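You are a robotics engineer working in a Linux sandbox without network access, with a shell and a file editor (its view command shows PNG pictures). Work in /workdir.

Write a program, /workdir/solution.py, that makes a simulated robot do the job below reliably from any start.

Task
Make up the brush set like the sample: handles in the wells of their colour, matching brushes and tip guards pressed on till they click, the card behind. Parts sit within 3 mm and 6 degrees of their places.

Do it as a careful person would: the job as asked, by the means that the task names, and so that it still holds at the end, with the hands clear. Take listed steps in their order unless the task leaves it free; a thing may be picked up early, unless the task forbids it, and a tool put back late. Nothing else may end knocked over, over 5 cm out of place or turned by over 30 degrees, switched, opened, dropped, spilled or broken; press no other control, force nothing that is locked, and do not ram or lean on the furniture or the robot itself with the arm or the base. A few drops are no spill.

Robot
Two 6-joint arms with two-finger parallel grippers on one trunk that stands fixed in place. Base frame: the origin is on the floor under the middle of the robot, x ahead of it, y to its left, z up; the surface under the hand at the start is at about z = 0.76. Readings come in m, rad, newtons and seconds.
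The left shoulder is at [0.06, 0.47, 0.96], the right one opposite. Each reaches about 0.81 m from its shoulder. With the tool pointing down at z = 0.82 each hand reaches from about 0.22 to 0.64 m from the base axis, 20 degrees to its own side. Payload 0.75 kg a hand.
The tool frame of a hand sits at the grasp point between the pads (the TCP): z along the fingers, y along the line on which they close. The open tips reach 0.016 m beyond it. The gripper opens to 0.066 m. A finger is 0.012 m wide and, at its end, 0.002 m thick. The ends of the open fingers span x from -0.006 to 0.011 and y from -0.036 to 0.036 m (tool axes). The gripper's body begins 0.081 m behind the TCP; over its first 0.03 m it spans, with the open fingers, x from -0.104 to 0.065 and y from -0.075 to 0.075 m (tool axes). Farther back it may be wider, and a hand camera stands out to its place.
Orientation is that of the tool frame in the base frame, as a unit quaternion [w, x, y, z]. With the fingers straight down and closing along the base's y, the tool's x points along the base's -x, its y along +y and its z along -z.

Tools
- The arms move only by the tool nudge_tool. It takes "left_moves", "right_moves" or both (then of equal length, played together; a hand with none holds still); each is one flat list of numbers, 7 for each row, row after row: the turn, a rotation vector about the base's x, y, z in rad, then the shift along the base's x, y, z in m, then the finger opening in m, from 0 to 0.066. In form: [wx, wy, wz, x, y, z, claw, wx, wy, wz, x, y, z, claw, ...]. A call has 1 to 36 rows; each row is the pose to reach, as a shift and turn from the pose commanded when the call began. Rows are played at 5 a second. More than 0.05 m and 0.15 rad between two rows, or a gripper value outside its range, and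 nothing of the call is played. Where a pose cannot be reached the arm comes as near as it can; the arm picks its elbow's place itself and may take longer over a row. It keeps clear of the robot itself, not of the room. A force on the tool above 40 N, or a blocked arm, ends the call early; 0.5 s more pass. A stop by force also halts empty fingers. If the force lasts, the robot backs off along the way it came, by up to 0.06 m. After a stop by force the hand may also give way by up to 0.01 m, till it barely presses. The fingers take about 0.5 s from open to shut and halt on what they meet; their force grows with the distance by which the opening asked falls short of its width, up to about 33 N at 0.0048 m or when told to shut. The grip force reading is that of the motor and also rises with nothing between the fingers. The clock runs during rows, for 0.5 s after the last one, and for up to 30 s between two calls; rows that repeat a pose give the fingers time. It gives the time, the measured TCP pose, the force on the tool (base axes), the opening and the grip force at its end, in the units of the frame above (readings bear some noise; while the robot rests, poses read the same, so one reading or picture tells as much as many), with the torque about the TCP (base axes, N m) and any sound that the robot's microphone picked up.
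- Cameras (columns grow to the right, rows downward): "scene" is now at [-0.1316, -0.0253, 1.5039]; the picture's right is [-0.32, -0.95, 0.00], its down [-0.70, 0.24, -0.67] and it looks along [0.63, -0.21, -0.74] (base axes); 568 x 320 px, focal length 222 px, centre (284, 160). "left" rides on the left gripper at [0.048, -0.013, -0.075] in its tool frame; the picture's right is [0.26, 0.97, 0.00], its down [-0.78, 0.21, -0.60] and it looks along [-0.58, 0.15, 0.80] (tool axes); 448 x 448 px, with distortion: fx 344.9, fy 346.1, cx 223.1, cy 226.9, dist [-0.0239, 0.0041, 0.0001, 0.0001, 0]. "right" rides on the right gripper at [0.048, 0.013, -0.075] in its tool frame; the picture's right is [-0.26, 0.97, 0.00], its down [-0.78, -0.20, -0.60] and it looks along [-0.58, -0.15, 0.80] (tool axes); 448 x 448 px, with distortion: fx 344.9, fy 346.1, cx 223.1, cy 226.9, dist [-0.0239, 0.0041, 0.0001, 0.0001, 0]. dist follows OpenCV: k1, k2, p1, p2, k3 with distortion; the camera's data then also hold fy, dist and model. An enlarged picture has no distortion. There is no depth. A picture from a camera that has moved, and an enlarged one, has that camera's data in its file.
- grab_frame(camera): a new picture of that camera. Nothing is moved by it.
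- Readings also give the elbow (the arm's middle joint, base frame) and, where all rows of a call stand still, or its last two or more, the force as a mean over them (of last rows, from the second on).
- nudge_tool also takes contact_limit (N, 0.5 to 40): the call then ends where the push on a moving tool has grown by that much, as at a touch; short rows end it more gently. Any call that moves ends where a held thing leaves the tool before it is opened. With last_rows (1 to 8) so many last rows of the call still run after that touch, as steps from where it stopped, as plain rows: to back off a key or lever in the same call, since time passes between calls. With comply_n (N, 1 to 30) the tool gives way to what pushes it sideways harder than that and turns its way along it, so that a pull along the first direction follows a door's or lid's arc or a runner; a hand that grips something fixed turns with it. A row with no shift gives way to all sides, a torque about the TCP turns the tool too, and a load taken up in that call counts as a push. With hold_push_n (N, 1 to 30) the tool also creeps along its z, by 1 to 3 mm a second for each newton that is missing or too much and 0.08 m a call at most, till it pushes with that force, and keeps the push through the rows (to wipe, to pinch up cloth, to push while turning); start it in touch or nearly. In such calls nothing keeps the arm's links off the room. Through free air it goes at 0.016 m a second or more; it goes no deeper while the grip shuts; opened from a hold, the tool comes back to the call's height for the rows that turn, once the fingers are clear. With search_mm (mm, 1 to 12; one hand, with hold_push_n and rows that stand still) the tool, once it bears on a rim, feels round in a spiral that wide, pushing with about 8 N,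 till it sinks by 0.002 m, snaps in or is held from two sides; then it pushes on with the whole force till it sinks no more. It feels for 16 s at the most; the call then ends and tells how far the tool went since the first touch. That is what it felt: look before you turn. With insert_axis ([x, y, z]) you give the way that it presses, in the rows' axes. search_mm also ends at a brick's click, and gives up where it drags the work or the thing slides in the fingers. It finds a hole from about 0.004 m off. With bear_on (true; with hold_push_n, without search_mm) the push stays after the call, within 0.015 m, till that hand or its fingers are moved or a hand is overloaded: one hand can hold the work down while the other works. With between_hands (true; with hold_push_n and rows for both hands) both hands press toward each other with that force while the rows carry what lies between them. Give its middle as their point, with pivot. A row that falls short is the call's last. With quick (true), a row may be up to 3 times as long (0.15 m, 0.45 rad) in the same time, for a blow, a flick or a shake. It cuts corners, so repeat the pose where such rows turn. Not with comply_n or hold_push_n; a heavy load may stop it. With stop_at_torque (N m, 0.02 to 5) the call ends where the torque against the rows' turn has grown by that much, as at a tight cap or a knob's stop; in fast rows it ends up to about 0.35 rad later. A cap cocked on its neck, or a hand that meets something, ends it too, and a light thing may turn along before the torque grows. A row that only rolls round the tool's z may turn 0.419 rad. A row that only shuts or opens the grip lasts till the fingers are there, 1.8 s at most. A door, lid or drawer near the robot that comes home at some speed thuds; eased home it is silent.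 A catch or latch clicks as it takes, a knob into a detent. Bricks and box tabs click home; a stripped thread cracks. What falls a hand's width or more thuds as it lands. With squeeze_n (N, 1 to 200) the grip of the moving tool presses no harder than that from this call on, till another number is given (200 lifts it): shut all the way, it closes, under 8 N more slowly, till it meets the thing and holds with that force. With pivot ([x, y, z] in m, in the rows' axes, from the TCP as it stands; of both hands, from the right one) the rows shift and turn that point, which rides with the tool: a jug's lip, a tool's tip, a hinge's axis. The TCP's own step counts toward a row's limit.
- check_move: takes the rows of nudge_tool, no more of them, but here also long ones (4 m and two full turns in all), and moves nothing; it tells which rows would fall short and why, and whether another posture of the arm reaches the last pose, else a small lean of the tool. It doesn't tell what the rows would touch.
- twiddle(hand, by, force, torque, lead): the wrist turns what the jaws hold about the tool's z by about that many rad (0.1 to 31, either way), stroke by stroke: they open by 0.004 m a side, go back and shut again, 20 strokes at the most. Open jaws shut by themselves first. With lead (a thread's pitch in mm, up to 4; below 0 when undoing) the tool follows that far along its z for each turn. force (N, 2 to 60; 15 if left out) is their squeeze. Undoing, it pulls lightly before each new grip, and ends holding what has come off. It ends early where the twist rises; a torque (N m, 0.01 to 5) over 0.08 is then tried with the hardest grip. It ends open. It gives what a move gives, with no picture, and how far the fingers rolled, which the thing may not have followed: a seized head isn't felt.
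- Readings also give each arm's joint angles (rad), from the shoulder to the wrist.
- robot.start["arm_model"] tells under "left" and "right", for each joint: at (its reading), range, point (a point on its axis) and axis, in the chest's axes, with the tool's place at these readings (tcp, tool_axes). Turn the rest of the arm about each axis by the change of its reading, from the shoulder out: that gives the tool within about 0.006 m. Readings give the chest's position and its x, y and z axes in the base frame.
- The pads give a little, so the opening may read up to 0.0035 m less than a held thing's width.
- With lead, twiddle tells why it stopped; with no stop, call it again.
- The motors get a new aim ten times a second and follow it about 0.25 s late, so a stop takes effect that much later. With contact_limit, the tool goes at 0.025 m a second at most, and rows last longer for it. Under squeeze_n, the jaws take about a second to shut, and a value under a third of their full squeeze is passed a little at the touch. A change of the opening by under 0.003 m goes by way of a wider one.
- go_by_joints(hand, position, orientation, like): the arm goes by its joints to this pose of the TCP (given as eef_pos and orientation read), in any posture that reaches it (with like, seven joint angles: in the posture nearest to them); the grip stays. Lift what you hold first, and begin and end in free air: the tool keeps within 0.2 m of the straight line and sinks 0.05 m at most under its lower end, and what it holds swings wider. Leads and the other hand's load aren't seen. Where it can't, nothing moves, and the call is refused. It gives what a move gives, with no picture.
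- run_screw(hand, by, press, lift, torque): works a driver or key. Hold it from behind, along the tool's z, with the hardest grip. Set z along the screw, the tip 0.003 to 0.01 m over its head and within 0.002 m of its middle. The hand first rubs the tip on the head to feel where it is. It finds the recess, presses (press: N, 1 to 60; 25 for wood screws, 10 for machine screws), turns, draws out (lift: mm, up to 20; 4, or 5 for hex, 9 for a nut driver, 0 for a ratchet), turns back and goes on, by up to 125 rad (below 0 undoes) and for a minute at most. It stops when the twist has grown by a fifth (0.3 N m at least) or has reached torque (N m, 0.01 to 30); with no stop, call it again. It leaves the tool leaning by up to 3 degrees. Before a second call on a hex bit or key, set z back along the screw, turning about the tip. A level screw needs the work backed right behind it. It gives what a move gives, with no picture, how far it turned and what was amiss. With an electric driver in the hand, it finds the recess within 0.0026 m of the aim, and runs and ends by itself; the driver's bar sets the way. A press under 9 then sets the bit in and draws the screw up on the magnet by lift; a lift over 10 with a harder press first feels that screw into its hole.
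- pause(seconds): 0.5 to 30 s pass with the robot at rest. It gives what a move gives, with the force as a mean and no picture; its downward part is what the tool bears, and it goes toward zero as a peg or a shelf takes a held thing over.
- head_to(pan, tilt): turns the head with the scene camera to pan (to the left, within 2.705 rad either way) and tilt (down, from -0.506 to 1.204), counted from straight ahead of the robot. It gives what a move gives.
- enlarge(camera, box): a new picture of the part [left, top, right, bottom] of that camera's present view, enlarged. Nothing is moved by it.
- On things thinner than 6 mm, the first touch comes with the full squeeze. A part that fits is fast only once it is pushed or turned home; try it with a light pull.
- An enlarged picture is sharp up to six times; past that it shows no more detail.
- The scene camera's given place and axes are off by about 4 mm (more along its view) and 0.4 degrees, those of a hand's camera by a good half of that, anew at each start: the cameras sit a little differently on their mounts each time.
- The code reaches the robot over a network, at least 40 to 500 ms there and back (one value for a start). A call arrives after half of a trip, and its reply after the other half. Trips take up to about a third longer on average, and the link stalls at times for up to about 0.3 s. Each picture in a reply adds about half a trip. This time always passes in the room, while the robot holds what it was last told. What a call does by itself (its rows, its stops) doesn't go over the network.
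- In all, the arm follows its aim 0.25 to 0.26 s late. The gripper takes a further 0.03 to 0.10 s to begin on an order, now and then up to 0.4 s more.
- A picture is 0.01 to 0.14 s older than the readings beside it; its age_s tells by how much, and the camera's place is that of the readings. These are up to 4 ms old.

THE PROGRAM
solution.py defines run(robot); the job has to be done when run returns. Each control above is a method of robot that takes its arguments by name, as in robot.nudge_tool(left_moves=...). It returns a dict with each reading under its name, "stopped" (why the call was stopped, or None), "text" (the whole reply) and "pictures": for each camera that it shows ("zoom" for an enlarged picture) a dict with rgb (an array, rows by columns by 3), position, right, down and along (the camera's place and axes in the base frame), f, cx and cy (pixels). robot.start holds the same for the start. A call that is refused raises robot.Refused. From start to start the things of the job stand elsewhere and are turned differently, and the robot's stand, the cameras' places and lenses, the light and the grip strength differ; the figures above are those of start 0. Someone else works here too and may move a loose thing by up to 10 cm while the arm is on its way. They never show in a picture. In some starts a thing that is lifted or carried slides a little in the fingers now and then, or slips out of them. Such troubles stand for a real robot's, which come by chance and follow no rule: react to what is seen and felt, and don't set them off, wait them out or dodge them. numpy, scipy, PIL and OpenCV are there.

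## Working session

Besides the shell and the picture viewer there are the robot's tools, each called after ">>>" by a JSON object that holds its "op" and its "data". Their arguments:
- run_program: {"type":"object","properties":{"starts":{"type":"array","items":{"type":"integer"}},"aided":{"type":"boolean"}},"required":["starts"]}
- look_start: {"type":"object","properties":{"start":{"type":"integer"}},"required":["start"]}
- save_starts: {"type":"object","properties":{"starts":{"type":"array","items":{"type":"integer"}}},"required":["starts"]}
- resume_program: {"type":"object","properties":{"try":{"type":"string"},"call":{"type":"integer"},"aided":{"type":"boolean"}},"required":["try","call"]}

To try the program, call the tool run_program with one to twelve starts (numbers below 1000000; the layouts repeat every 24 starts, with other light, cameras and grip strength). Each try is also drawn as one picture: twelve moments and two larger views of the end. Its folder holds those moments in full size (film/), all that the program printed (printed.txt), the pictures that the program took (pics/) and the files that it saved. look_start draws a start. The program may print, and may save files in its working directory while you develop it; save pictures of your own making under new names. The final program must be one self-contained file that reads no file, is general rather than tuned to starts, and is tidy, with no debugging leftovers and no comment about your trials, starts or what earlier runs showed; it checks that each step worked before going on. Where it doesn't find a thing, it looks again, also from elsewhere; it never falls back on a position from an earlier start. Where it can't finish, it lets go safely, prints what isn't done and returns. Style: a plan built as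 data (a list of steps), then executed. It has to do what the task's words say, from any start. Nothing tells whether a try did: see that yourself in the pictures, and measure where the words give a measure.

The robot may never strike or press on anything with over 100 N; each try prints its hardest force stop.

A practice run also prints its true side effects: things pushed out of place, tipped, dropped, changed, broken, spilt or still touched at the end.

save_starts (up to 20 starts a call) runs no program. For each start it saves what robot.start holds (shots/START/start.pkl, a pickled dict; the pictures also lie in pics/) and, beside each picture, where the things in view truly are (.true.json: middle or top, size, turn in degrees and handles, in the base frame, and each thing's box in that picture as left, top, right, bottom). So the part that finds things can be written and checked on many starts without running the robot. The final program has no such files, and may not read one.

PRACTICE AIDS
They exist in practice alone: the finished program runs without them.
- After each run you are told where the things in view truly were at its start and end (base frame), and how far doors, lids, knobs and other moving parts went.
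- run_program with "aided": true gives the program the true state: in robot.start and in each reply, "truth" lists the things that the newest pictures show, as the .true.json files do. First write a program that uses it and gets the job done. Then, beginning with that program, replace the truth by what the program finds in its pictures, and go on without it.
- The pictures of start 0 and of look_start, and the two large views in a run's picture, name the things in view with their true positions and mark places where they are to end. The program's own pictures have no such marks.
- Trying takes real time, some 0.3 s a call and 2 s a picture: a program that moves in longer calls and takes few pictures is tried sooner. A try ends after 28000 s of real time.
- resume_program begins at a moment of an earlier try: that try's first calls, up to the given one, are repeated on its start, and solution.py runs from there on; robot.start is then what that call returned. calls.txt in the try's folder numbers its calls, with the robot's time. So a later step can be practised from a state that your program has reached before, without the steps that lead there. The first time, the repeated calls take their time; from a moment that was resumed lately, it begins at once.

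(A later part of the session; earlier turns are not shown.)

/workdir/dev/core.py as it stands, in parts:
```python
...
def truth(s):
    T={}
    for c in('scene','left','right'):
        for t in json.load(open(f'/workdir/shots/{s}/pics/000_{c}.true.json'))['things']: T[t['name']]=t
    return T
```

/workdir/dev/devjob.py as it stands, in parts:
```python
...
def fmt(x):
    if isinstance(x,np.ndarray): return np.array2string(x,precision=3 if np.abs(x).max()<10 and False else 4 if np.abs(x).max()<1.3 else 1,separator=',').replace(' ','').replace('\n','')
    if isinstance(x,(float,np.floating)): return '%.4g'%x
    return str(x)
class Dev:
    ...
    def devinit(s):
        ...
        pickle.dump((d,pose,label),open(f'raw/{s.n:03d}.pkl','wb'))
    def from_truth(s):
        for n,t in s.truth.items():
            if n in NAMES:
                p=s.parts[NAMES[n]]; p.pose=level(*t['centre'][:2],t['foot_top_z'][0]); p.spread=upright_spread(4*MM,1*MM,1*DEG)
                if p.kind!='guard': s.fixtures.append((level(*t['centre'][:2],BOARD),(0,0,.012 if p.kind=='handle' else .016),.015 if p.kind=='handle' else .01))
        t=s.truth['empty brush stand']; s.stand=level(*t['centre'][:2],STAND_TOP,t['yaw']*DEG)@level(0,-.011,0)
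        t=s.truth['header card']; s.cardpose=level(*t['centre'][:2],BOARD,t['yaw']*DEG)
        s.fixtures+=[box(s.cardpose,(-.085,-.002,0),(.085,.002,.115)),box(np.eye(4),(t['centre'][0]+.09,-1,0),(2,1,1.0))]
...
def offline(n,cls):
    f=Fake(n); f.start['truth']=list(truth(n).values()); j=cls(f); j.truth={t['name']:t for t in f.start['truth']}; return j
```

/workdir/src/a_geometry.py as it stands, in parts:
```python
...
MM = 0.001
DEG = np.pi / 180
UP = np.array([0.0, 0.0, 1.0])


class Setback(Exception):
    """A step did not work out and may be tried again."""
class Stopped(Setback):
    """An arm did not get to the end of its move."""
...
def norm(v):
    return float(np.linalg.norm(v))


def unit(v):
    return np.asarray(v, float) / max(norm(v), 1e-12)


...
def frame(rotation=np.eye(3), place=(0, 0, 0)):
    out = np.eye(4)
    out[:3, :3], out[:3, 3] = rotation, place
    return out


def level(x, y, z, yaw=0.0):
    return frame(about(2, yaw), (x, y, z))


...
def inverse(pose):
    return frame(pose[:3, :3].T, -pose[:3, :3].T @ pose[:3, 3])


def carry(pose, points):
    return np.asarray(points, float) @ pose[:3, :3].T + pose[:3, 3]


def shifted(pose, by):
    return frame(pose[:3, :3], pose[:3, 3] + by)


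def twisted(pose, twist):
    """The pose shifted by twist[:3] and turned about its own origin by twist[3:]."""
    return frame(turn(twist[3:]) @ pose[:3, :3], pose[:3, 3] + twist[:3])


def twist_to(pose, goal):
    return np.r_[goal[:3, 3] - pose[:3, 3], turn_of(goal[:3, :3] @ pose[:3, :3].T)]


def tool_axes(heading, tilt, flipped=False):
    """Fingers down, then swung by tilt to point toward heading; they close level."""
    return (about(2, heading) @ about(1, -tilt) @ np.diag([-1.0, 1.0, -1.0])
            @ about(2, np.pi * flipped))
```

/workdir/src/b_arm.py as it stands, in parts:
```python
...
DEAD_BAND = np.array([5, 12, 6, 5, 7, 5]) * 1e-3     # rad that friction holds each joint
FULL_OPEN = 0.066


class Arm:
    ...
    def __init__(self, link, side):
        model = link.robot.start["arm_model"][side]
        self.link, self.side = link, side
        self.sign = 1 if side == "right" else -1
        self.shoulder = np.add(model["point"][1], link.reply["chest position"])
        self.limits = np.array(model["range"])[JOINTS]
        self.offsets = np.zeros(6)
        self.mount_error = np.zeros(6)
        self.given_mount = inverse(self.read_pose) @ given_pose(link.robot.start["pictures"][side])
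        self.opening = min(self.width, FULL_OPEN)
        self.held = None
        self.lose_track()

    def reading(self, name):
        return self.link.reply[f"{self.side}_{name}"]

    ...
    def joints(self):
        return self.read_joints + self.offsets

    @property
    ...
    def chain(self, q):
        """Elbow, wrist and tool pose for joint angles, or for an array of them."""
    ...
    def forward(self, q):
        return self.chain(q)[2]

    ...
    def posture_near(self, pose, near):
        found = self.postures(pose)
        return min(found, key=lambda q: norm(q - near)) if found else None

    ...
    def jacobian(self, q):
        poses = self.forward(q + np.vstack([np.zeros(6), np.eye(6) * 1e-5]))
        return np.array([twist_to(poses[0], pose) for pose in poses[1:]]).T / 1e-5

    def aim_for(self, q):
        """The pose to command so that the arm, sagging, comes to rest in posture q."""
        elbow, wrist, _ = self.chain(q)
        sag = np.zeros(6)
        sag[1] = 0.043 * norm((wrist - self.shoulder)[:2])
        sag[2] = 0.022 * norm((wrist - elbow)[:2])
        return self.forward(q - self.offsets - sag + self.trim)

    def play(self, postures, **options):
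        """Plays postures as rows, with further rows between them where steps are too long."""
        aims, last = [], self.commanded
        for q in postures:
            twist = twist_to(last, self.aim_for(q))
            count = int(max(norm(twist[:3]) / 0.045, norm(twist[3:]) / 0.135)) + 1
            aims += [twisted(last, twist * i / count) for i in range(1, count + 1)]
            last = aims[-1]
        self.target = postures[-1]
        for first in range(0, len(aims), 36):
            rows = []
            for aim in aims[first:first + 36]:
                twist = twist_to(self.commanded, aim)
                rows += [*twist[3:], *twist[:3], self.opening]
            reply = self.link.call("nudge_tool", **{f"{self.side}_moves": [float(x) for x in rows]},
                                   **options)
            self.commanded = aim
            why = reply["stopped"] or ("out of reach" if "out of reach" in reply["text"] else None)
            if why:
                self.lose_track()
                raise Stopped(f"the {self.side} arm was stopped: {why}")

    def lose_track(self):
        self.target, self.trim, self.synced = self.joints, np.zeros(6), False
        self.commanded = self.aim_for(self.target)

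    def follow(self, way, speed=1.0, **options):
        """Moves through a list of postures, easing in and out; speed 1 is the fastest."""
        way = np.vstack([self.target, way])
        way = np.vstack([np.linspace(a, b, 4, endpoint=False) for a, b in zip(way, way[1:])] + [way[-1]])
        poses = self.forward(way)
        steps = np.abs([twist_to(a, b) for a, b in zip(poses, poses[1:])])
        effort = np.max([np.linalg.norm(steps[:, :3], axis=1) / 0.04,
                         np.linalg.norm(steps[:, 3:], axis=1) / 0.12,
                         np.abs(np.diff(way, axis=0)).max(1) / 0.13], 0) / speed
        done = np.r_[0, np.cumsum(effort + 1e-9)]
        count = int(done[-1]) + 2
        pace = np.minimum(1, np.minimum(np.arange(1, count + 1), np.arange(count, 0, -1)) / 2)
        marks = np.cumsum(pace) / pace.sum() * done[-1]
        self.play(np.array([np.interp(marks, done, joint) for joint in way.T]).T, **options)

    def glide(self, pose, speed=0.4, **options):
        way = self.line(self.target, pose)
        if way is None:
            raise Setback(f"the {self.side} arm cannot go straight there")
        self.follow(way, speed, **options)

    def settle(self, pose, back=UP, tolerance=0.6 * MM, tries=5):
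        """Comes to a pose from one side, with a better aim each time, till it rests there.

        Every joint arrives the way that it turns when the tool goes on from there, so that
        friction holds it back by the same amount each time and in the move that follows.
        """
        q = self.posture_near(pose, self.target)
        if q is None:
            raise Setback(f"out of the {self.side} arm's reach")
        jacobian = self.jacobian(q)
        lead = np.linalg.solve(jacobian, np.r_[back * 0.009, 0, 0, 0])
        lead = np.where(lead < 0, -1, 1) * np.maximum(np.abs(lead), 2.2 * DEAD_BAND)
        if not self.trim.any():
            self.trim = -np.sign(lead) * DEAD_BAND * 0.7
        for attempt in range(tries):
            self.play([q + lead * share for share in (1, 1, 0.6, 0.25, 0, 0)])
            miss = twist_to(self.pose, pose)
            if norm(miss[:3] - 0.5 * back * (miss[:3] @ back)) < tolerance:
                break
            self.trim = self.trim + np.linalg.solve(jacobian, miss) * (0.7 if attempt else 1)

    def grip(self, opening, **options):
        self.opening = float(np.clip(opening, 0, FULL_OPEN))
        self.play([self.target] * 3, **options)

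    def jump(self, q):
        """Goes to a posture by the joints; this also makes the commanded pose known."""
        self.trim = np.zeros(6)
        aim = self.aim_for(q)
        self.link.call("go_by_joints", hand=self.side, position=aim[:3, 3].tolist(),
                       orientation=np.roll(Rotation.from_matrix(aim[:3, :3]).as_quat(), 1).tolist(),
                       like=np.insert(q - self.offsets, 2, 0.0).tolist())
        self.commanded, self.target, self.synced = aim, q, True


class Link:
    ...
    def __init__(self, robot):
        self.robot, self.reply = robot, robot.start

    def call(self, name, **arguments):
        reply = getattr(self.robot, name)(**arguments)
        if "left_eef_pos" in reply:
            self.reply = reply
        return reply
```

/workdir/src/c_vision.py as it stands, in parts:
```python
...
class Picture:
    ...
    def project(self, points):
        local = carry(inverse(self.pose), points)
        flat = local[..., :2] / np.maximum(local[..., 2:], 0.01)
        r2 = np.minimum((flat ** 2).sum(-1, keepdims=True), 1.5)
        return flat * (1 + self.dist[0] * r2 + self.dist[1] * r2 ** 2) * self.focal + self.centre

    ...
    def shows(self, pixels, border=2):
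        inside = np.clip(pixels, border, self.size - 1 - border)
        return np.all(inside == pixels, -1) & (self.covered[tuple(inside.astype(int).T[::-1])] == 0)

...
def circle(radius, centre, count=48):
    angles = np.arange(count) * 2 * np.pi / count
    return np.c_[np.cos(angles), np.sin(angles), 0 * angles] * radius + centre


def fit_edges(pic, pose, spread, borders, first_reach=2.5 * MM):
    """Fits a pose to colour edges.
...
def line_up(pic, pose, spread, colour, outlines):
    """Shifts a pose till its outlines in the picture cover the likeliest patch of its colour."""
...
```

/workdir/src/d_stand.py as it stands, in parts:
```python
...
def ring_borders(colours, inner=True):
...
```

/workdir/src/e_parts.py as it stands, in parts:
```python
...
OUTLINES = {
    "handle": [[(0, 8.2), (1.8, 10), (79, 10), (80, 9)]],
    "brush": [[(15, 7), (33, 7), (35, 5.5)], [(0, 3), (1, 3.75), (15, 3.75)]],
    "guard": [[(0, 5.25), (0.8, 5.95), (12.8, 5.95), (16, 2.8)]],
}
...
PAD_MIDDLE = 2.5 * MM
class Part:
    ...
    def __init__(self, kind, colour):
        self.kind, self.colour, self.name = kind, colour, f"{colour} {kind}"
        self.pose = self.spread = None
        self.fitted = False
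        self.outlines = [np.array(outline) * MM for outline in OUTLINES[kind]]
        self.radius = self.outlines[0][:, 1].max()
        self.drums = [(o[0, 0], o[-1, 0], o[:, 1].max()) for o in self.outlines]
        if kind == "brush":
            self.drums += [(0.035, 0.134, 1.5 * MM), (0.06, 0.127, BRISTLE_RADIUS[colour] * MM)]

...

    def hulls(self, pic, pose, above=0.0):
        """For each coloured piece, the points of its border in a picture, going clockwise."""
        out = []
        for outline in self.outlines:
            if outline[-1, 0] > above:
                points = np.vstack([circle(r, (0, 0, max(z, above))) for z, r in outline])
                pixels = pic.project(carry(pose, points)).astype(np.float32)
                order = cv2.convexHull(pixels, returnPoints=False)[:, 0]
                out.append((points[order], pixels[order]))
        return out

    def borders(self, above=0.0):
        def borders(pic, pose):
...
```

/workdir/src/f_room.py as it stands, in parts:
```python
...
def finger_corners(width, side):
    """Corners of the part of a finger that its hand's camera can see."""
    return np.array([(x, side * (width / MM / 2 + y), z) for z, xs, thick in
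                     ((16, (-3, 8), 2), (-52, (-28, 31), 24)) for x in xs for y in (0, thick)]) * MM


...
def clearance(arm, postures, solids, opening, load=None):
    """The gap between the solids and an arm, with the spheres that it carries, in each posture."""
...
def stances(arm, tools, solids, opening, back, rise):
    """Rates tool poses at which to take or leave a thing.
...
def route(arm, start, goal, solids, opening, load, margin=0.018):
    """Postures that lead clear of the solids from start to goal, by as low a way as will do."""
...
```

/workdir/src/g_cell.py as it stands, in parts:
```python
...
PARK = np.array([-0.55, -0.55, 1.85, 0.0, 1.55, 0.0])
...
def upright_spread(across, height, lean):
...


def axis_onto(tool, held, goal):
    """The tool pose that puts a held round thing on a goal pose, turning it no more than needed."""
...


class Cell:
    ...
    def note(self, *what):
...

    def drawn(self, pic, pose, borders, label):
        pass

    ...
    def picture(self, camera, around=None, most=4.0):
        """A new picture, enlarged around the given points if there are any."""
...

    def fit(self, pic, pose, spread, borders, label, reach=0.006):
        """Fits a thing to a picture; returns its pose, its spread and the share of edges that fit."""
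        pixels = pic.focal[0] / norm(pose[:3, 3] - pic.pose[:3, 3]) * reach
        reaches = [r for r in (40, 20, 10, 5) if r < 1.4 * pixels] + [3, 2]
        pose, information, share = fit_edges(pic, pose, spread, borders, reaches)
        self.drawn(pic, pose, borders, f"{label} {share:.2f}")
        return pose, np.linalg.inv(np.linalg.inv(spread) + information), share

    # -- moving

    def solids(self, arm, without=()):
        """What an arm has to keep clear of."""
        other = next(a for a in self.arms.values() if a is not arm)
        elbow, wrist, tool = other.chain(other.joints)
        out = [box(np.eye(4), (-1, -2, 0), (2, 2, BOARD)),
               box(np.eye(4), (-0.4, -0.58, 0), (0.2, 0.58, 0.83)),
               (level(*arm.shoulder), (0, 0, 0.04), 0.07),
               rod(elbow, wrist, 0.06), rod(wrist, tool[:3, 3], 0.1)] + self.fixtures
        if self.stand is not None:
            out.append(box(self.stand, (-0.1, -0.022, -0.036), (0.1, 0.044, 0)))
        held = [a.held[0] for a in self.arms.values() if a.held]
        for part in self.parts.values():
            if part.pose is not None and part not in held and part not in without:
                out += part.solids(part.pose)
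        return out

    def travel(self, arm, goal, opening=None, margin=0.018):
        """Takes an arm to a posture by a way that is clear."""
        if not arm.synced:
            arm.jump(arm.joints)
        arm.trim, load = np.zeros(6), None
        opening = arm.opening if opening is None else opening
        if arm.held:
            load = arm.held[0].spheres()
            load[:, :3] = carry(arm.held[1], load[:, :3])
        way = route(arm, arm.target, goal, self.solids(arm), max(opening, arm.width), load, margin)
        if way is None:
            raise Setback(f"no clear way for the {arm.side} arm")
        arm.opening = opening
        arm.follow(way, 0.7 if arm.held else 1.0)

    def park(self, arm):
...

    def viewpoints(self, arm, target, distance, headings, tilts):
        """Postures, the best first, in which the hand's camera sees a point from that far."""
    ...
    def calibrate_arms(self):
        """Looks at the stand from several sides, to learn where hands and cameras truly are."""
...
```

View /workdir/v.png

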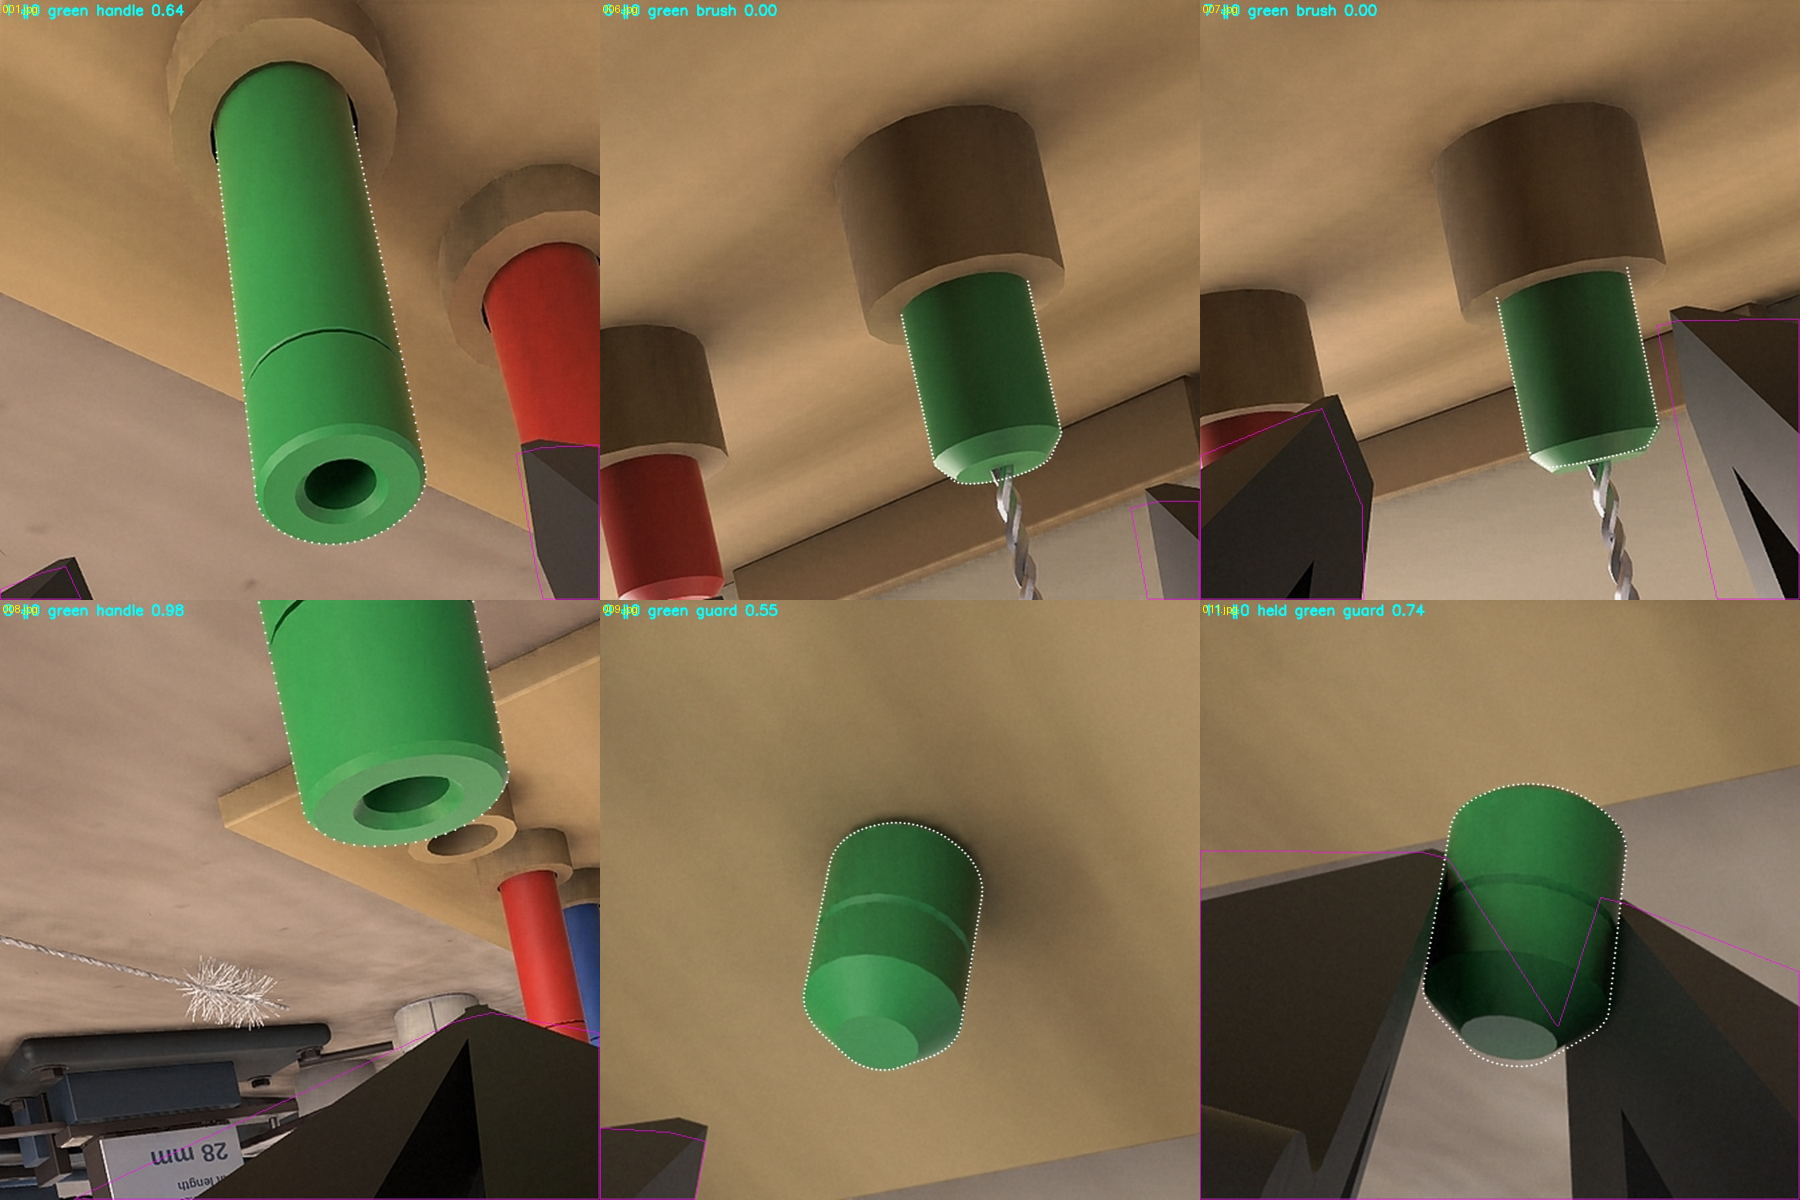

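```bash
cd /workdir && python3 - <<'EOF'
s=open('src/b_arm.py').read()
s=s.replace('''FULL_OPEN = 0.066
''','''STIFFNESS = np.array([100, 265, 227, 20, 110, 10])    # N m for each rad that a joint is off its aim
FULL_OPEN = 0.066
''')
a=s.index('    def aim_for(self, q):'); b=s.index('    def follow(self')
s=s[:a]+'''    def aim_for(self, q):
        """The pose to command so that the arm, for all its sag and friction, rests in posture q."""
        elbow, wrist, _ = self.chain(q)
        sag = np.zeros(6)
        sag[1] = 0.043 * norm((wrist - self.shoulder)[:2])
        sag[2] = 0.022 * norm((wrist - elbow)[:2])
        return self.forward(q - self.offsets - sag + 0.8 * DEAD_BAND * self.sense + self.trim + self.push)

    def play(self, postures, pushes=None, **options):
        """Plays postures as rows, with further rows between them where steps are too long."""
        aims = [self.commanded]
        for i, q in enumerate(postures):
            self.sense = np.clip(self.sense + 4 * (q - self.target) / DEAD_BAND, -1, 1)
            self.target, self.push = q, self.push if pushes is None else pushes[i]
            twist = twist_to(aims[-1], self.aim_for(q))
            count = int(max(norm(twist[:3]) / 0.048, norm(twist[3:]) / 0.145)) + 1
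            aims += [twisted(aims[-1], twist * k / count) for k in range(1, count + 1)]
        for first in range(1, len(aims), 36):
            rows = []
            for aim in aims[first:first + 36]:
                twist = twist_to(self.commanded, aim)
                rows += [*twist[3:], *twist[:3], self.opening]
            reply = self.link.call("nudge_tool", **{f"{self.side}_moves": [float(x) for x in rows]},
                                   **options)
            self.commanded = aim
            why = reply["stopped"] or ("out of reach" if "out of reach" in reply["text"] else None)
            if why:
                self.rest()
                self.commanded, self.synced = self.aim_for(self.target), False
                raise Stopped(f"the {self.side} arm was stopped: {why}")

    def rest(self):
        """Takes the posture that the arm is in for the one that it should be in."""
        self.target, (self.trim, self.sense, self.push) = self.joints, np.zeros((3, 6))

'''+s[b:]
a=s.index('        lead = np.linalg.solve(jacobian, np.r_[back'); b=s.index('    def grip(self')
s=s[:a]+'''        lead = np.linalg.solve(jacobian, np.r_[back * 0.007, 0, 0, 0])
        lead = np.where(lead < 0, -1, 1) * np.maximum(np.abs(lead), 1.4 * DEAD_BAND)
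        if norm(self.forward(self.target)[:3, 3] - pose[:3, 3]) > 0.025:
            self.glide(self.forward(q + lead), 0.6)
        for attempt in range(tries):
            self.play([q + lead * share for share in (1, 1, 0.6, 0.25, 0, 0)])
            miss = twist_to(self.pose, pose)
            if norm(miss[:3] - 0.5 * back * (miss[:3] @ back)) < tolerance:
                break
            self.trim = self.trim + np.linalg.solve(jacobian, miss) * (0.6 if attempt else 0.9)

    def press(self, force, point):
        """Presses straight down at a point with so many newtons, by aiming beyond the posture."""
        load = np.array([0, 0, -force])
        lever = point - self.forward(self.target)[:3, 3]
        push = self.jacobian(self.target).T @ np.r_[load, np.cross(lever, load)] / STIFFNESS
        steps = int(abs(push[1] - self.push[1]) / 0.009) + 1
        pushes = [*np.linspace(self.push, push, steps + 1)[1:], push]
        self.play([self.target] * len(pushes), pushes)

'''+s[b:]
s=s.replace('''        self.held = None
        self.lose_track()
''','''        self.held = None
        self.rest()
        self.commanded, self.synced = self.read_pose, False
''')
s=s.replace('''        self.trim = np.zeros(6)
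        aim = self.aim_for(q)
''','''        self.rest()
        aim = self.aim_for(q)
''')
s=s.replace('''        self.robot, self.reply = robot, robot.start
''','''        self.robot, self.reply = robot, robot.start
        self.clicks = 0
''').replace('''            self.reply = reply
''','''            self.reply = reply
        self.clicks += "click" in reply["text"]
''')
s=s.replace('''        return self.read_joints + self.offsets
''','''        return self.read_joints + self.offsets
''')
open('src/b_arm.py','w').write(s)

s=open('src/f_room.py').read()
s=s.replace('''(x, side * (width / MM / 2 + y), z) for z, xs, thick in
                     ((16, (-3, 8), 2), (-52, (-28, 31), 24)) for x in xs for y in (0, thick)]) * MM''','''(x, side * (width / MM / 2 + y), z) for z, xs, ys in
                     ((16, (-3, 8), (0, 2)), (-52, (-28, 31), (3, 24))) for x in xs for y in ys]) * MM''')
open('src/f_room.py','w').write(s)

s=open('src/e_parts.py').read()
s=s.replace('[[(0, 8.2), (1.8, 10), (79, 10), (80, 9)]]','[[(0, 8.2), (1.8, 10.04), (79, 10.04), (80, 9)]]').replace('[[(0, 5.25), (0.8, 5.95), (12.8, 5.95), (16, 2.8)]]','[[(0, 5.3), (0.8, 6.06), (12.8, 6.06), (16, 2.8)]]')
s=s.replace('[(15, 7), (33, 7), (35, 5.5)]','[(15, 6.56), (31, 6.56), (33, 5)]').replace("(0.035, 0.134,","(0.033, 0.134,")
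s=s.replace('''    def hulls(self''','''    def surround(self, pose, margin):
        """Points around the coloured pieces, to frame a picture."""
        return np.vstack([carry(pose, circle(r + margin, (0, 0, z + dz), 8))
                          for outline in self.outlines for z, r in outline for dz in (-margin, margin)])

    def hulls(self''')
open('src/e_parts.py','w').write(s)

s=open('src/g_cell.py').read()
a=s.index('    def fit(self'); b=s.index('    # -- moving')
s=s[:a]+'''    def fit(self, pic, part, pose, spread, above=0.0):
        """Fits a part to a picture; returns its pose and spread, or None if it does not show there."""
        pose = line_up(pic, pose, spread, part.colour, part.hulls(pic, pose, above))
        pose, information, share = fit_edges(pic, pose, spread, part.borders(above))
        self.drawn(pic, pose, part.borders(above), f"{part.name} {share:.2f}")
        return (pose, np.linalg.inv(np.linalg.inv(spread) + information)) if share > 0.4 else None

    def sight(self, arm, part, doubt, pic=None):
        """Measures a part that is not in the hand; doubt adds to what is unsure about it."""
        pic = pic or self.picture(arm.side, part.surround(part.pose, 0.02), 2.5)
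        found = self.fit(pic, part, part.pose, part.spread + doubt, part.sunk)
        if not found:
            raise Setback(f"the {part.name} is not where it was")
        self.note("sight", part.name, found[0][:3, 3], twist_to(part.pose, found[0]) / UNITS)
        part.pose, part.spread = found

    def sight_held(self, arm, pic=None):
        """Measures how a part sits between the fingers."""
        part, held = arm.held
        if abs(arm.width - 2 * part.radius + MM) > 3 * MM:
            raise Setback(f"the {part.name} is not in the hand")
        pose = arm.pose @ held
        pic = pic or self.picture(arm.side, part.surround(pose, 0.015), 2.5)
        lever = np.eye(6)
        lever[:3, 3:] = -np.cross(np.eye(3), pose[:3, 3] - carry(arm.pose, (PAD_MIDDLE, 0, 0.008)))
        lever = lever @ np.kron(np.eye(2), arm.pose[:3, :3])
        for slack in (1, 4):
            loose = np.array([1.5 * slack, 1, 1.5 * slack, 1, 3 * slack, 1]) * UNITS
            found = self.fit(pic, part, pose, lever @ np.diag(loose ** 2) @ lever.T)
            if found:
                arm.held = part, inverse(arm.pose) @ found[0]
                self.note("held", part.name, twist_to(held, arm.held[1]) / UNITS, arm.width)
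                return
        raise Setback(f"cannot see how the {part.name} sits in the hand")

    def sight_stand(self, pic):
        rings = ring_borders(COLOURS)
        pose, _, share = fit_edges(pic, self.stand, upright_spread(3 * MM, MM, 0.4 * DEG), rings, 5 * MM)
        self.drawn(pic, pose, rings, f"stand {share:.2f}")
        self.note("stand", twist_to(self.stand, pose) / UNITS, share)
        if share < 0.35:
            raise Setback("the stand is not where it was")
        self.move_stand(pose)

    def move_stand(self, pose):
        for part in self.parts.values():
            if part.fitted:
                part.pose = pose @ inverse(self.stand) @ part.pose
        self.stand = pose

'''+s[b:]
s=s.replace("arm.trim, load = np.zeros(6), None","arm.trim, arm.push, load = np.zeros(6), np.zeros(6), None")
open('src/g_cell.py','w').write(s)
s=open('src/a_geometry.py').read()
s=s.replace("UP = np.array([0.0, 0.0, 1.0])\n","UP = np.array([0.0, 0.0, 1.0])\nUNITS = np.repeat([MM, DEG], 3)\n")
open('src/a_geometry.py','w').write(s)
s=open('src/e_parts.py').read()
s=s.replace("        self.fitted = False\n","        self.fitted = False\n        self.sunk = 0.0          # how much of its lower end a socket hides\n")
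open('src/e_parts.py','w').write(s)
EOF
cat > src/j_job.py <<'EOF'
# ---------------------------------------------------------------- the job

# Where the pads take a part (its height, and how far beyond the TCP), and what each angle
# between the fingers and the part's axis costs.
GRIPS = {
    "handle": (0.068, 0.004, {15: 0, 25: 0.2, 5: 0.2, 35: 1, 45: 2.5, 60: 4}),
    "brush": (0.0255, 0.010, {55: 0, 65: 0.3, 45: 1}),
    "guard": (0.011, 0.010, {30: 0, 20: 0.2, 40: 0.4, 50: 1.5, 65: 3}),
}
# What a part goes on, the height of that one's mouth, how deep it goes, and the presses to try.
SEATS = {
    "handle": (None, 0.0, 0.028, (4,)),
    "brush": ("handle", 0.08, 0.015, (8, 14, 20, 26)),
    "guard": ("brush", 0.134, 0.008, (5, 10, 15, 20)),
}
HEADINGS = np.arange(-180, 180, 10) * DEG
BACK, RISE = 0.055, 0.035
DETOUR = 4.0          # the cost of setting a part down for the other hand


class Job(Cell):

    def mouth(self, part):
        """Where the lower end of a part enters what it goes on."""
        base, height = SEATS[part.kind][:2]
        if base is None:
            return self.stand @ level(*WELLS[part.colour])
        return self.parts[base, part.colour].pose @ level(0, 0, height)

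    def seat(self, part):
        return self.mouth(part) @ level(0, 0, -SEATS[part.kind][2])

    def stances_for(self, arm, part, pose, held):
        """Rated postures that have the part, held that way, at a pose, in any turn about its axis."""
        tools = [pose @ level(0, 0, 0, heading) @ inverse(held) for heading in HEADINGS]
        base = self.parts.get((SEATS[part.kind][0], part.colour))
        at_seat = base is not None and base.fitted and norm(pose[:3, 3] - self.seat(part)[:3, 3]) < 0.02
        solids = self.solids(arm, [part, base] if at_seat else [part], floor=min(pose[2, 3], BOARD) - MM)
        return stances(arm, tools, solids, 2 * part.radius + 0.016, BACK, RISE)

    def choose(self, parts):
        """The part, arm and posture with which fitting one of these parts is the easiest."""
        plans = []
        for part in parts:
            height, depth, tilts = GRIPS[part.kind]
            for arm in self.arms.values():
                for tilt, cost in tilts.items():
                    if plans and cost > min(plan[0] for plan in plans):
                        break
                    axes = tool_axes(0, tilt * DEG)
                    held = inverse(frame(axes, UP * height - axes @ (PAD_MIDDLE, 0, depth)))
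                    for taking, _, q in self.stances_for(arm, part, part.pose, held)[:1]:
                        leaving = [s[0] for s in self.stances_for(arm, part, self.seat(part), held)[:1]]
                        if norm((part.pose[:3, 3] - self.spot)[:2]) > 0.02 or part.pose[2, 2] < 0.9:
                            leaving += [s[0] + DETOUR for s in
                                        self.stances_for(arm, part, level(*self.spot), held)[:1]]
                        if leaving:
                            plans.append((cost + taking + min(leaving), part, arm, q))
                            self.note("  plan", part.name, arm.side, tilt, taking, np.array(leaving))
        if not plans:
            raise Setback(f"no hand can get at the {parts[0].name}")
        return min(plans, key=lambda plan: plan[0])[1:]

    def take(self, arm, part, q):
        tool = arm.forward(q)
        grasp, back = inverse(part.pose) @ tool, -tool[:3, 2]
        self.travel(arm, arm.posture_near(shifted(tool, back * BACK), q), 2 * part.radius + 0.018)
        self.sight(arm, part, upright_spread(4 * MM, MM, 0.5 * DEG))
        arm.settle(shifted(part.pose @ grasp, back * 0.014), back, 1.2 * MM, 3)
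        self.sight(arm, part, upright_spread(0.5 * MM, 0.5 * MM, 0.2 * DEG))
        tool = part.pose @ grasp
        arm.glide(tool, 0.2)
        self.state(arm, "at")
        arm.grip(0)
        self.state(arm, "shut")
        arm.held, part.sunk = (part, inverse(arm.pose) @ part.pose), 0.0
        arm.glide(shifted(tool, UP * RISE), 0.3)
        self.state(arm, "up")
        self.sight_held(arm)

    def let_go(self, arm):
        part, held = arm.held
        part.pose, part.spread = arm.pose @ held, upright_spread(1.5 * MM, 2 * MM, DEG)
        arm.rest()
        arm.play([arm.target] * 2)
        arm.grip(2 * part.radius + 0.014)
        arm.held = None
        tool = arm.forward(arm.target)
        arm.glide(shifted(tool, -tool[:3, 2] * BACK), 0.5)

    def set_down(self, arm, q):
        """Stands the held part on the free spot, where either hand can take it."""
        part, held = arm.held
        tool = axis_onto(arm.forward(q), held, level(*self.spot))
        self.travel(arm, arm.posture_near(shifted(tool, UP * 0.025), q))
        self.sight_held(arm)
        for floor in (BOARD, TABLE):
            arm.glide(axis_onto(tool, arm.held[1], level(*self.spot[:2], floor - 4.5 * MM)), 0.12)
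            self.state(arm, "down")
            if (arm.pose @ arm.held[1])[2, 3] > floor - 2.3 * MM:
                break
        self.let_go(arm)
        self.sight(arm, part, 0)

    def stand_off(self, arm, q, points):
        """A posture behind q from which the hand's camera sees some points."""
        tool, eye = arm.forward(q), self.eye(arm.side)
        away = unit((tool[:3, 0] - tool[:3, 2]) * [1, 1, 0])
        for distance in np.arange(0, 0.2, 0.015):
            eye.pose = shifted(tool, away * distance) @ arm.mount
            further = arm.posture_near(shifted(tool, away * distance), q)
            if further is None or clearance(arm, further, self.solids(arm), arm.width, self.load(arm)) < 8 * MM:
                continue
            q = further
            if eye.shows(eye.project(points), 6).all():
                break
        return q

    def sight_mouth(self, arm, part, pic):
        if part.kind == "handle":
            self.sight_stand(pic)
        else:
            handle = self.parts["handle", part.colour]
            before, handle.spread = handle.pose, upright_spread(2 * MM, 0.7 * MM, 0.4 * DEG)
            self.sight(arm, handle, 0, pic)
            if part.kind == "guard":
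                brush = self.parts["brush", part.colour]
                brush.pose, brush.spread = self.seat(brush), upright_spread(MM, MM, 2 * DEG)
                self.sight(arm, brush, 0, pic)
                brush.pose = self.seat(brush)

    def insert(self, arm, q):
        part = arm.held[0]
        tool, depth = arm.forward(q), SEATS[part.kind][2]

        def over(gap):
            return axis_onto(tool, arm.held[1], shifted(self.mouth(part), UP * gap))

        hover = arm.posture_near(over(0.02), q)
        well = self.stand @ level(*WELLS[part.colour])
        wanted = carry(well, circle(0.02, (0, 0, 0 if part.kind == "handle" else 0.015), 8))
        self.travel(arm, self.stand_off(arm, hover, wanted))
        pic = self.picture(arm.side)
        self.sight_held(arm, pic)
        self.sight_mouth(arm, part, pic)
        if norm(arm.target - hover) > 1e-3:
            self.travel(arm, arm.posture_near(over(0.012), q))
        arm.settle(over(0.004), UP, 0.8 * MM)
        self.state(arm, "over")
        self.explore(arm, part, over)
        arm.glide(over(-min(depth, 0.008)), 0.1)
        self.state(arm, "entered")
        if depth > 0.008:
            arm.glide(over(-depth), 0.15)
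            self.state(arm, "down")
        clicks = self.link.clicks
        for force in SEATS[part.kind][3]:
            arm.press(force, self.seat(part)[:3, 3])
            self.state(arm, f"press {force}")
            if self.link.clicks > clicks:
                break
        arm.press(0, self.seat(part)[:3, 3])
        self.state(arm, "eased")
        self.let_go(arm)
        part.fitted, part.sunk = True, depth + 2 * MM if part.kind != "guard" else 0.0
        self.sight(arm, part, 0)
        self.note("fitted", part.name, twist_to(self.seat(part), part.pose) / UNITS)

    def fit_one(self, kind):
        """Fits the part of a kind that is the easiest to get at."""
        while True:
            loose = [p for p in self.parts.values() if p.kind == kind and not p.fitted]
            part, arm, q = self.choose(loose)
            self.park(next(a for a in self.arms.values() if a is not arm))
            self.take(arm, part, q)
            direct = self.stances_for(arm, part, self.seat(part), arm.held[1])
            aside = self.stances_for(arm, part, level(*self.spot), arm.held[1])
            if direct and (not aside or direct[0][0] < aside[0][0] + DETOUR + 1):
                return self.insert(arm, direct[0][2])
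            self.set_down(arm, aside[0][2])


EOF
python3 - <<'EOF'
s=open('/workdir/src/g_cell.py').read()
s=s.replace("def solids(self, arm, without=()):","def solids(self, arm, without=(), floor=BOARD):").replace("(2, 2, BOARD))","(2, 2, floor))")
s=s.replace('''        arm.trim, arm.push, load = np.zeros(6), np.zeros(6), None
''','''        arm.trim, arm.push = np.zeros((2, 6))
''').replace('''        if arm.held:
            load = arm.held[0].spheres()
            load[:, :3] = carry(arm.held[1], load[:, :3])
''','').replace("max(opening, arm.width), load, margin)","max(opening, arm.width), self.load(arm), margin)")
s=s.replace('''    def travel(self''','''    def load(self, arm):
        """Spheres that fill what an arm holds, in its tool frame."""
        spheres = arm.held[0].spheres() if arm.held else np.zeros((0, 4))
        return np.c_[carry(arm.held[1], spheres[:, :3]), spheres[:, 3]] if arm.held else spheres

    def travel(self''')
s=s.replace('''    def drawn(self''','''    def state(self, arm, label):
        pass

    def drawn(self''')
open('/workdir/src/g_cell.py','w').write(s)
s=open('/workdir/dev/devjob.py').read()
s=s.replace("    def from_truth(s):","""    def state(s,a,tag):
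        x=''
        if a.held and hasattr(a.held[0],'kind') and s.mouth_known(a.held[0]) and norm((a.pose@a.held[1])[:2,3]-s.mouth(a.held[0])[:2,3])<.02: x='off '+fmt(((a.pose@a.held[1])[:3,3]-s.mouth(a.held[0])[:3,3])/MM+0.0001)
        s.note(' ',tag,'err',twist_to(a.forward(a.target),a.pose)/UNITS+[0,0,0,0,0,0],'w%.1f'%(a.width/MM),'F',np.array(a.reading('contact_force')),x)
    def mouth_known(s,p): return p.kind in SEATS
    def from_truth(s):""")
s=s.replace("if p.kind!='guard': s.fixtures","p.sunk={'handle':.014,'brush':.016,'guard':0}[p.kind]\n                if p.kind!='guard': s.fixtures")
s=s.replace("return np.array2string(x,precision=3 if np.abs(x).max()<10 and False else 4 if np.abs(x).max()<1.3 else 1,separator=',').replace(' ','').replace('\\n','')","return '['+','.join(('%.4f' if x.size==3 and .7<x[2]<1.2 and abs(x[:2]).max()<.8 and x[0]>.15 else '%.1f')%v for v in x.ravel())+']'")
open('/workdir/dev/devjob.py','w').write(s)
EOF
cat > dev/ex3.py <<'EOF'
from devjob import *
import traceback
class J(Dev,Job):
    def explore(s,arm,part,over):
        pic=s.picture(arm.side,None if part.kind=='handle' else np.vstack([part.surround(arm.pose@arm.held[1],.012),s.mouth(part)[:3,3]-UP*.02]),2.5)
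        s.sight_held(arm,pic)
        if part.kind!='guard': s.sight_mouth(arm,part,pic)
        s.state(arm,'seen')
        if part.kind=='guard':
            o=[a for a in s.arms.values() if a is not arm][0]; tip=s.mouth(part)[:3,3]
            vs=s.viewpoints(o,tip-UP*.06,.3,(0,-15,15,-30,30),(45,55,35))
            if vs:
                s.travel(o,vs[0],FULL_OPEN); pic=s.picture(o.side,np.array([tip+UP*.04,tip-UP*.17]),6)
                h=s.parts['handle',part.colour]; f=s.fit(pic,h,h.pose,upright_spread(3*MM,MM,.5*DEG),.03); g=s.fit(pic,part,arm.pose@arm.held[1],upright_spread(3*MM,2*MM,2*DEG))
                if f and g: s.note('second view',pic.pose[:3,:3].T@(g[0][:3,3]-carry(f[0],(0,0,.199)))/MM)
                s.drawn(s.picture(o.side,np.array([tip+UP*.02,tip-UP*.02]),6),None,None,'tip')
        if norm((arm.pose@arm.held[1]-s.mouth(part))[:2,3])>MM: arm.settle(over(.004),UP,.8*MM); s.state(arm,'again')
def tiles(j):
    out=[]
    for y0,y1 in((-.02,.36),(-.34,.04),(-.68,-.3)):
        out.append(j.picture('scene',np.array([(x,y,z) for x,z in((.24,.76),(.56,.89)) for y in(y0,y1)]),6)); j.drawn(out[-1],None,None,'tile')
    return out
def go(robot):
    j=J(robot); j.devinit(); R,L=j.arms['right'],j.arms['left']
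    R.jump(PARK); L.jump(PARK); j.link.call('head_to',pan=-0.2,tilt=0.95)
    j.drawn(j.picture('scene'),None,None,'scene'); tiles(j); j.from_truth(); pickle.dump(j.truth,open('truth.pkl','wb')); j.calibrate_arms()
    t=j.truth['handle board']; j.spot=carry(level(*t['centre'][:2],BOARD,t['yaw']*DEG),(.098,-.07,0))
    try:
        for kind in('handle','brush','guard'):
            for c in COLOURS: j.fit_one(kind)
    except Exception: j.note(traceback.format_exc()); print(traceback.format_exc()[-300:])
    tiles(j)
EOF
cat > solution.py <<'EOF'
import sys; sys.path.insert(0,'/workdir/dev')
from ex3 import *
def run(robot): go(robot)
EOF
cat > dev/t14.py <<'EOF'
from ex3 import *
for n in (0,6,9):
    j=offline(n,J); j.from_truth(); j.note=lambda *w:print(*[fmt(x) for x in w])
    for a in j.arms.values(): a.target=PARK; a.__class__=type('A',(Arm,),{'joints':PARK})
    t=j.truth['handle board']; j.spot=carry(level(*t['centre'][:2],BOARD,t['yaw']*DEG),(.098,-.07,0))
    for kind in('handle','brush','guard'):
        for c in COLOURS:
            t=time.time(); j.note=lambda *w:None
            try: p,a,q=j.choose([p for p in j.parts.values() if p.kind==kind and not p.fitted])
            except Setback as e: print(e); break
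            held=inverse(a.forward(q))@p.pose; d=j.stances_for(a,p,j.seat(p),held)
            print(n,p.name,a.side,'tilt %.0f'%(np.arccos(-held[2,2])/DEG),q.round(1),d and (round(d[0][0],1),d[0][2].round(1)),'%.1fs'%(time.time()-t),end=' ')
            t=time.time(); r=route(a,PARK,a.posture_near(shifted(a.forward(q),-a.forward(q)[:3,2]*BACK),q),j.solids(a),.04,None); print(r and len(r),end=' ')
            if d:
                a.held=(p,held); r=route(a,a.posture_near(shifted(a.forward(q),UP*RISE),q),a.posture_near(shifted(a.forward(d[0][2]),UP*(.02+SEATS[kind][2])),d[0][2]),j.solids(a),.02,j.load(a)); a.held=None
                print(r and len(r),r and max(a.forward(x)[2,3] for x in r).round(2),end=' ')
            print('%.1fs'%(time.time()-t))
            p.pose=j.seat(p); p.fitted=True
EOF
cd dev && time python3 t14.py
```

```text
0 blue handle left tilt 25 [ 0.5  0.5  1.6  0.5  0.8 -1.4] (np.float64(0.3), array([ 1.1,  0.9,  1. ,  0. ,  0.9, -0. ])) 6.0s 1 5 0.98 0.8s
0 green handle right tilt 25 [ 0.9  0.9  0.9 -0.   0.9  0.1] (np.float64(0.2), array([ 0.6,  0.6,  1.6,  0.5,  1.1, -1.8])) 3.6s 1 2 0.92 0.5s
0 red handle right tilt 35 [ 1.   1.   0.8  0.1  0.8 -0.1] (np.float64(0.2), array([ 0.5,  0.5,  1.7,  0.8,  0.6, -1.5])) 2.1s 2 3 0.94 0.5s
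0 yellow handle left tilt 15 [ 0.6  0.4  1.8 -0.   0.7  0.1] [] 1.2s 1 0.4s
0 green brush right tilt 65 [ 1.   0.6  2.4  1.6 -1.1 -0.2] (np.float64(0.2), array([ 0.6,  0.4,  2.3, -0.7, -0.7,  0.3])) 2.6s 2 1 0.9 0.6s
0 red brush right tilt 55 [ 0.8  0.4  2.4  1.7 -1.  -0.4] (np.float64(0.4), array([ 0.4,  0.4,  2. , -1.4, -0.6,  0.9])) 1.2s 2 3 0.9 0.9s
0 blue brush right tilt 55 [ 0.4  0.4  2.7  0.8 -0.9 -0.1] (np.float64(0.3), array([ 1.2,  0.8,  1.3, -0.8,  1.6,  2.3])) 1.0s 2 11 1.15 1.6s
0 yellow brush right tilt 65 [-0.5  0.5  2.6 -0.9 -1.2 -0. ] (np.float64(1.2), array([ 0.4,  0.5,  2.1, -1.2, -0.8,  0.6])) 0.7s 1 3 0.95 0.6s
0 red guard right tilt 30 [ 1.1  0.8  1.3 -0.4  0.6  0.7] (np.float64(0.1), array([ 0.5,  0.3,  1.6,  0.4,  0.9, -0.8])) 1.1s 4 5 1.04 0.6s
0 blue guard right tilt 30 [ 1.1  0.9  1.1 -0.   0.6  0.1] (np.float64(0.1), array([ 1.1,  0.2,  1.7, -0.5,  1. ,  1.2])) 2.4s 4 5 1.01 0.6s
0 yellow guard right tilt 40 [ 1.1  1.1  0.7 -0.1  0.6  0.1] (np.float64(0.2), array([ 1. ,  0.4,  1.5, -0.7,  1.3,  1.6])) 2.2s 2 2 1.04 0.5s
0 green guard left tilt 20 [ 0.5  0.4  2.   0.6  0.6 -1.7] [] 1.1s 1 0.4s
6 blue handle left tilt 15 [ 0.6  0.4  1.8  0.3  0.8 -1. ] (np.float64(0.0), array([ 1.1,  0.8,  1.1,  0. ,  1. , -0.1])) 4.2s 1 5 0.98 0.8s
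6 green handle right tilt 25 [ 1.   0.9  0.9  0.   0.9 -0. ] (np.float64(0.1), array([ 0.7,  0.5,  1.6,  0.5,  0.9, -1.5])) 3.1s 4 2 0.92 0.5s
6 red handle right tilt 35 [ 1.1  1.   0.8 -0.   0.7  0. ] (np.float64(0.2), array([ 0.9,  0.5,  1.8, -0.9,  0.6,  1.5])) 2.2s 4 4 0.98 0.5s
6 yellow handle left tilt 35 [ 0.8  0.3  2.1 -0.9  0.7  1.9] (np.float64(2.0), array([ 1.1,  1. ,  0.8, -0.4,  0.8,  0.6])) 1.0s 1 5 1.01 0.4s
6 green brush right tilt 55 [ 1.   0.7  1.7 -0.6  1.5  2.7] (np.float64(0.6), array([ 1.2,  0.8,  1.3, -0.9,  1.5,  2.2])) 1.5s 4 4 0.93 0.5s
6 yellow brush right tilt 55 [-0.4  0.5  2.2  0.7  1.3 -2.8] (np.float64(1.1), array([ 0.6,  0.4,  2.1, -1.3, -0.6,  0.8])) 1.5s 1 6 1.23 3.1s
6 blue brush right tilt 55 [-0.3  0.4  2.5 -1.9 -1.   0.2] (np.float64(0.3), array([ 1.3,  0.8,  1.2, -0.9,  1.6,  2.2])) 1.0s 1 10 1.09 1.7s
6 red brush right tilt 55 [-0.1  0.4  2.6 -1.6 -1.   0.2] (np.float64(2.0), array([ 0.5,  0.4,  2.1, -1.1, -0.5,  0.7])) 0.6s 3 4 0.93 0.8sTraceback (most recent call last):
  File "/workdir/dev/t14.py", line 9, in <module>
    try: p,a,q=j.choose([p for p in j.parts.values() if p.kind==kind and not p.fitted])
               ~~~~~~~~^^^^^^^^^^^^^^^^^^^^^^^^^^^^^^^^^^^^^^^^^^^^^^^^^^^^^^^^^^^^^^^^
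  File "/workdir/src/j_job.py", line 52, in choose
    for taking, _, q in self.stances_for(arm, part, part.pose, held)[:1]:
                        ~~~~~~~~~~~~~~~~^^^^^^^^^^^^^^^^^^^^^^^^^^^^
  File "/workdir/src/j_job.py", line 35, in stances_for
    tools = [pose @ level(0, 0, 0, heading) @ inverse(held) for heading in HEADINGS]
             ~~~~~^~~~~~~~~~~~~~~~~~~~~~~~~
ValueError: matmul: Input operand 0 does not have enough dimensions (has 0, gufunc core with signature (n?,k),(k,m?)->(n?,m?) requires 1)

real	0m58.027s
user	0m56.623s
sys	0m1.440s
```

```bash
cd /workdir && python3 - <<'EOF'
s=open('src/j_job.py').read()
s=s.replace('''        return stances(arm, tools, solids, 2 * part.radius + 0.016, BACK, RISE)
''','''        found = stances(arm, tools, solids, 2 * part.radius + 0.016, BACK, RISE)
        near = arm.target if arm.held else np.array([0, 0, 0, 0, 0.5, 0])
        return sorted(((cost + 0.25 * norm((q - near)[3:]), index, q) for cost, index, q in found),
                      key=lambda stance: stance[0])
''')
open('src/j_job.py','w').write(s)
EOF
```

```text
(no output)
```

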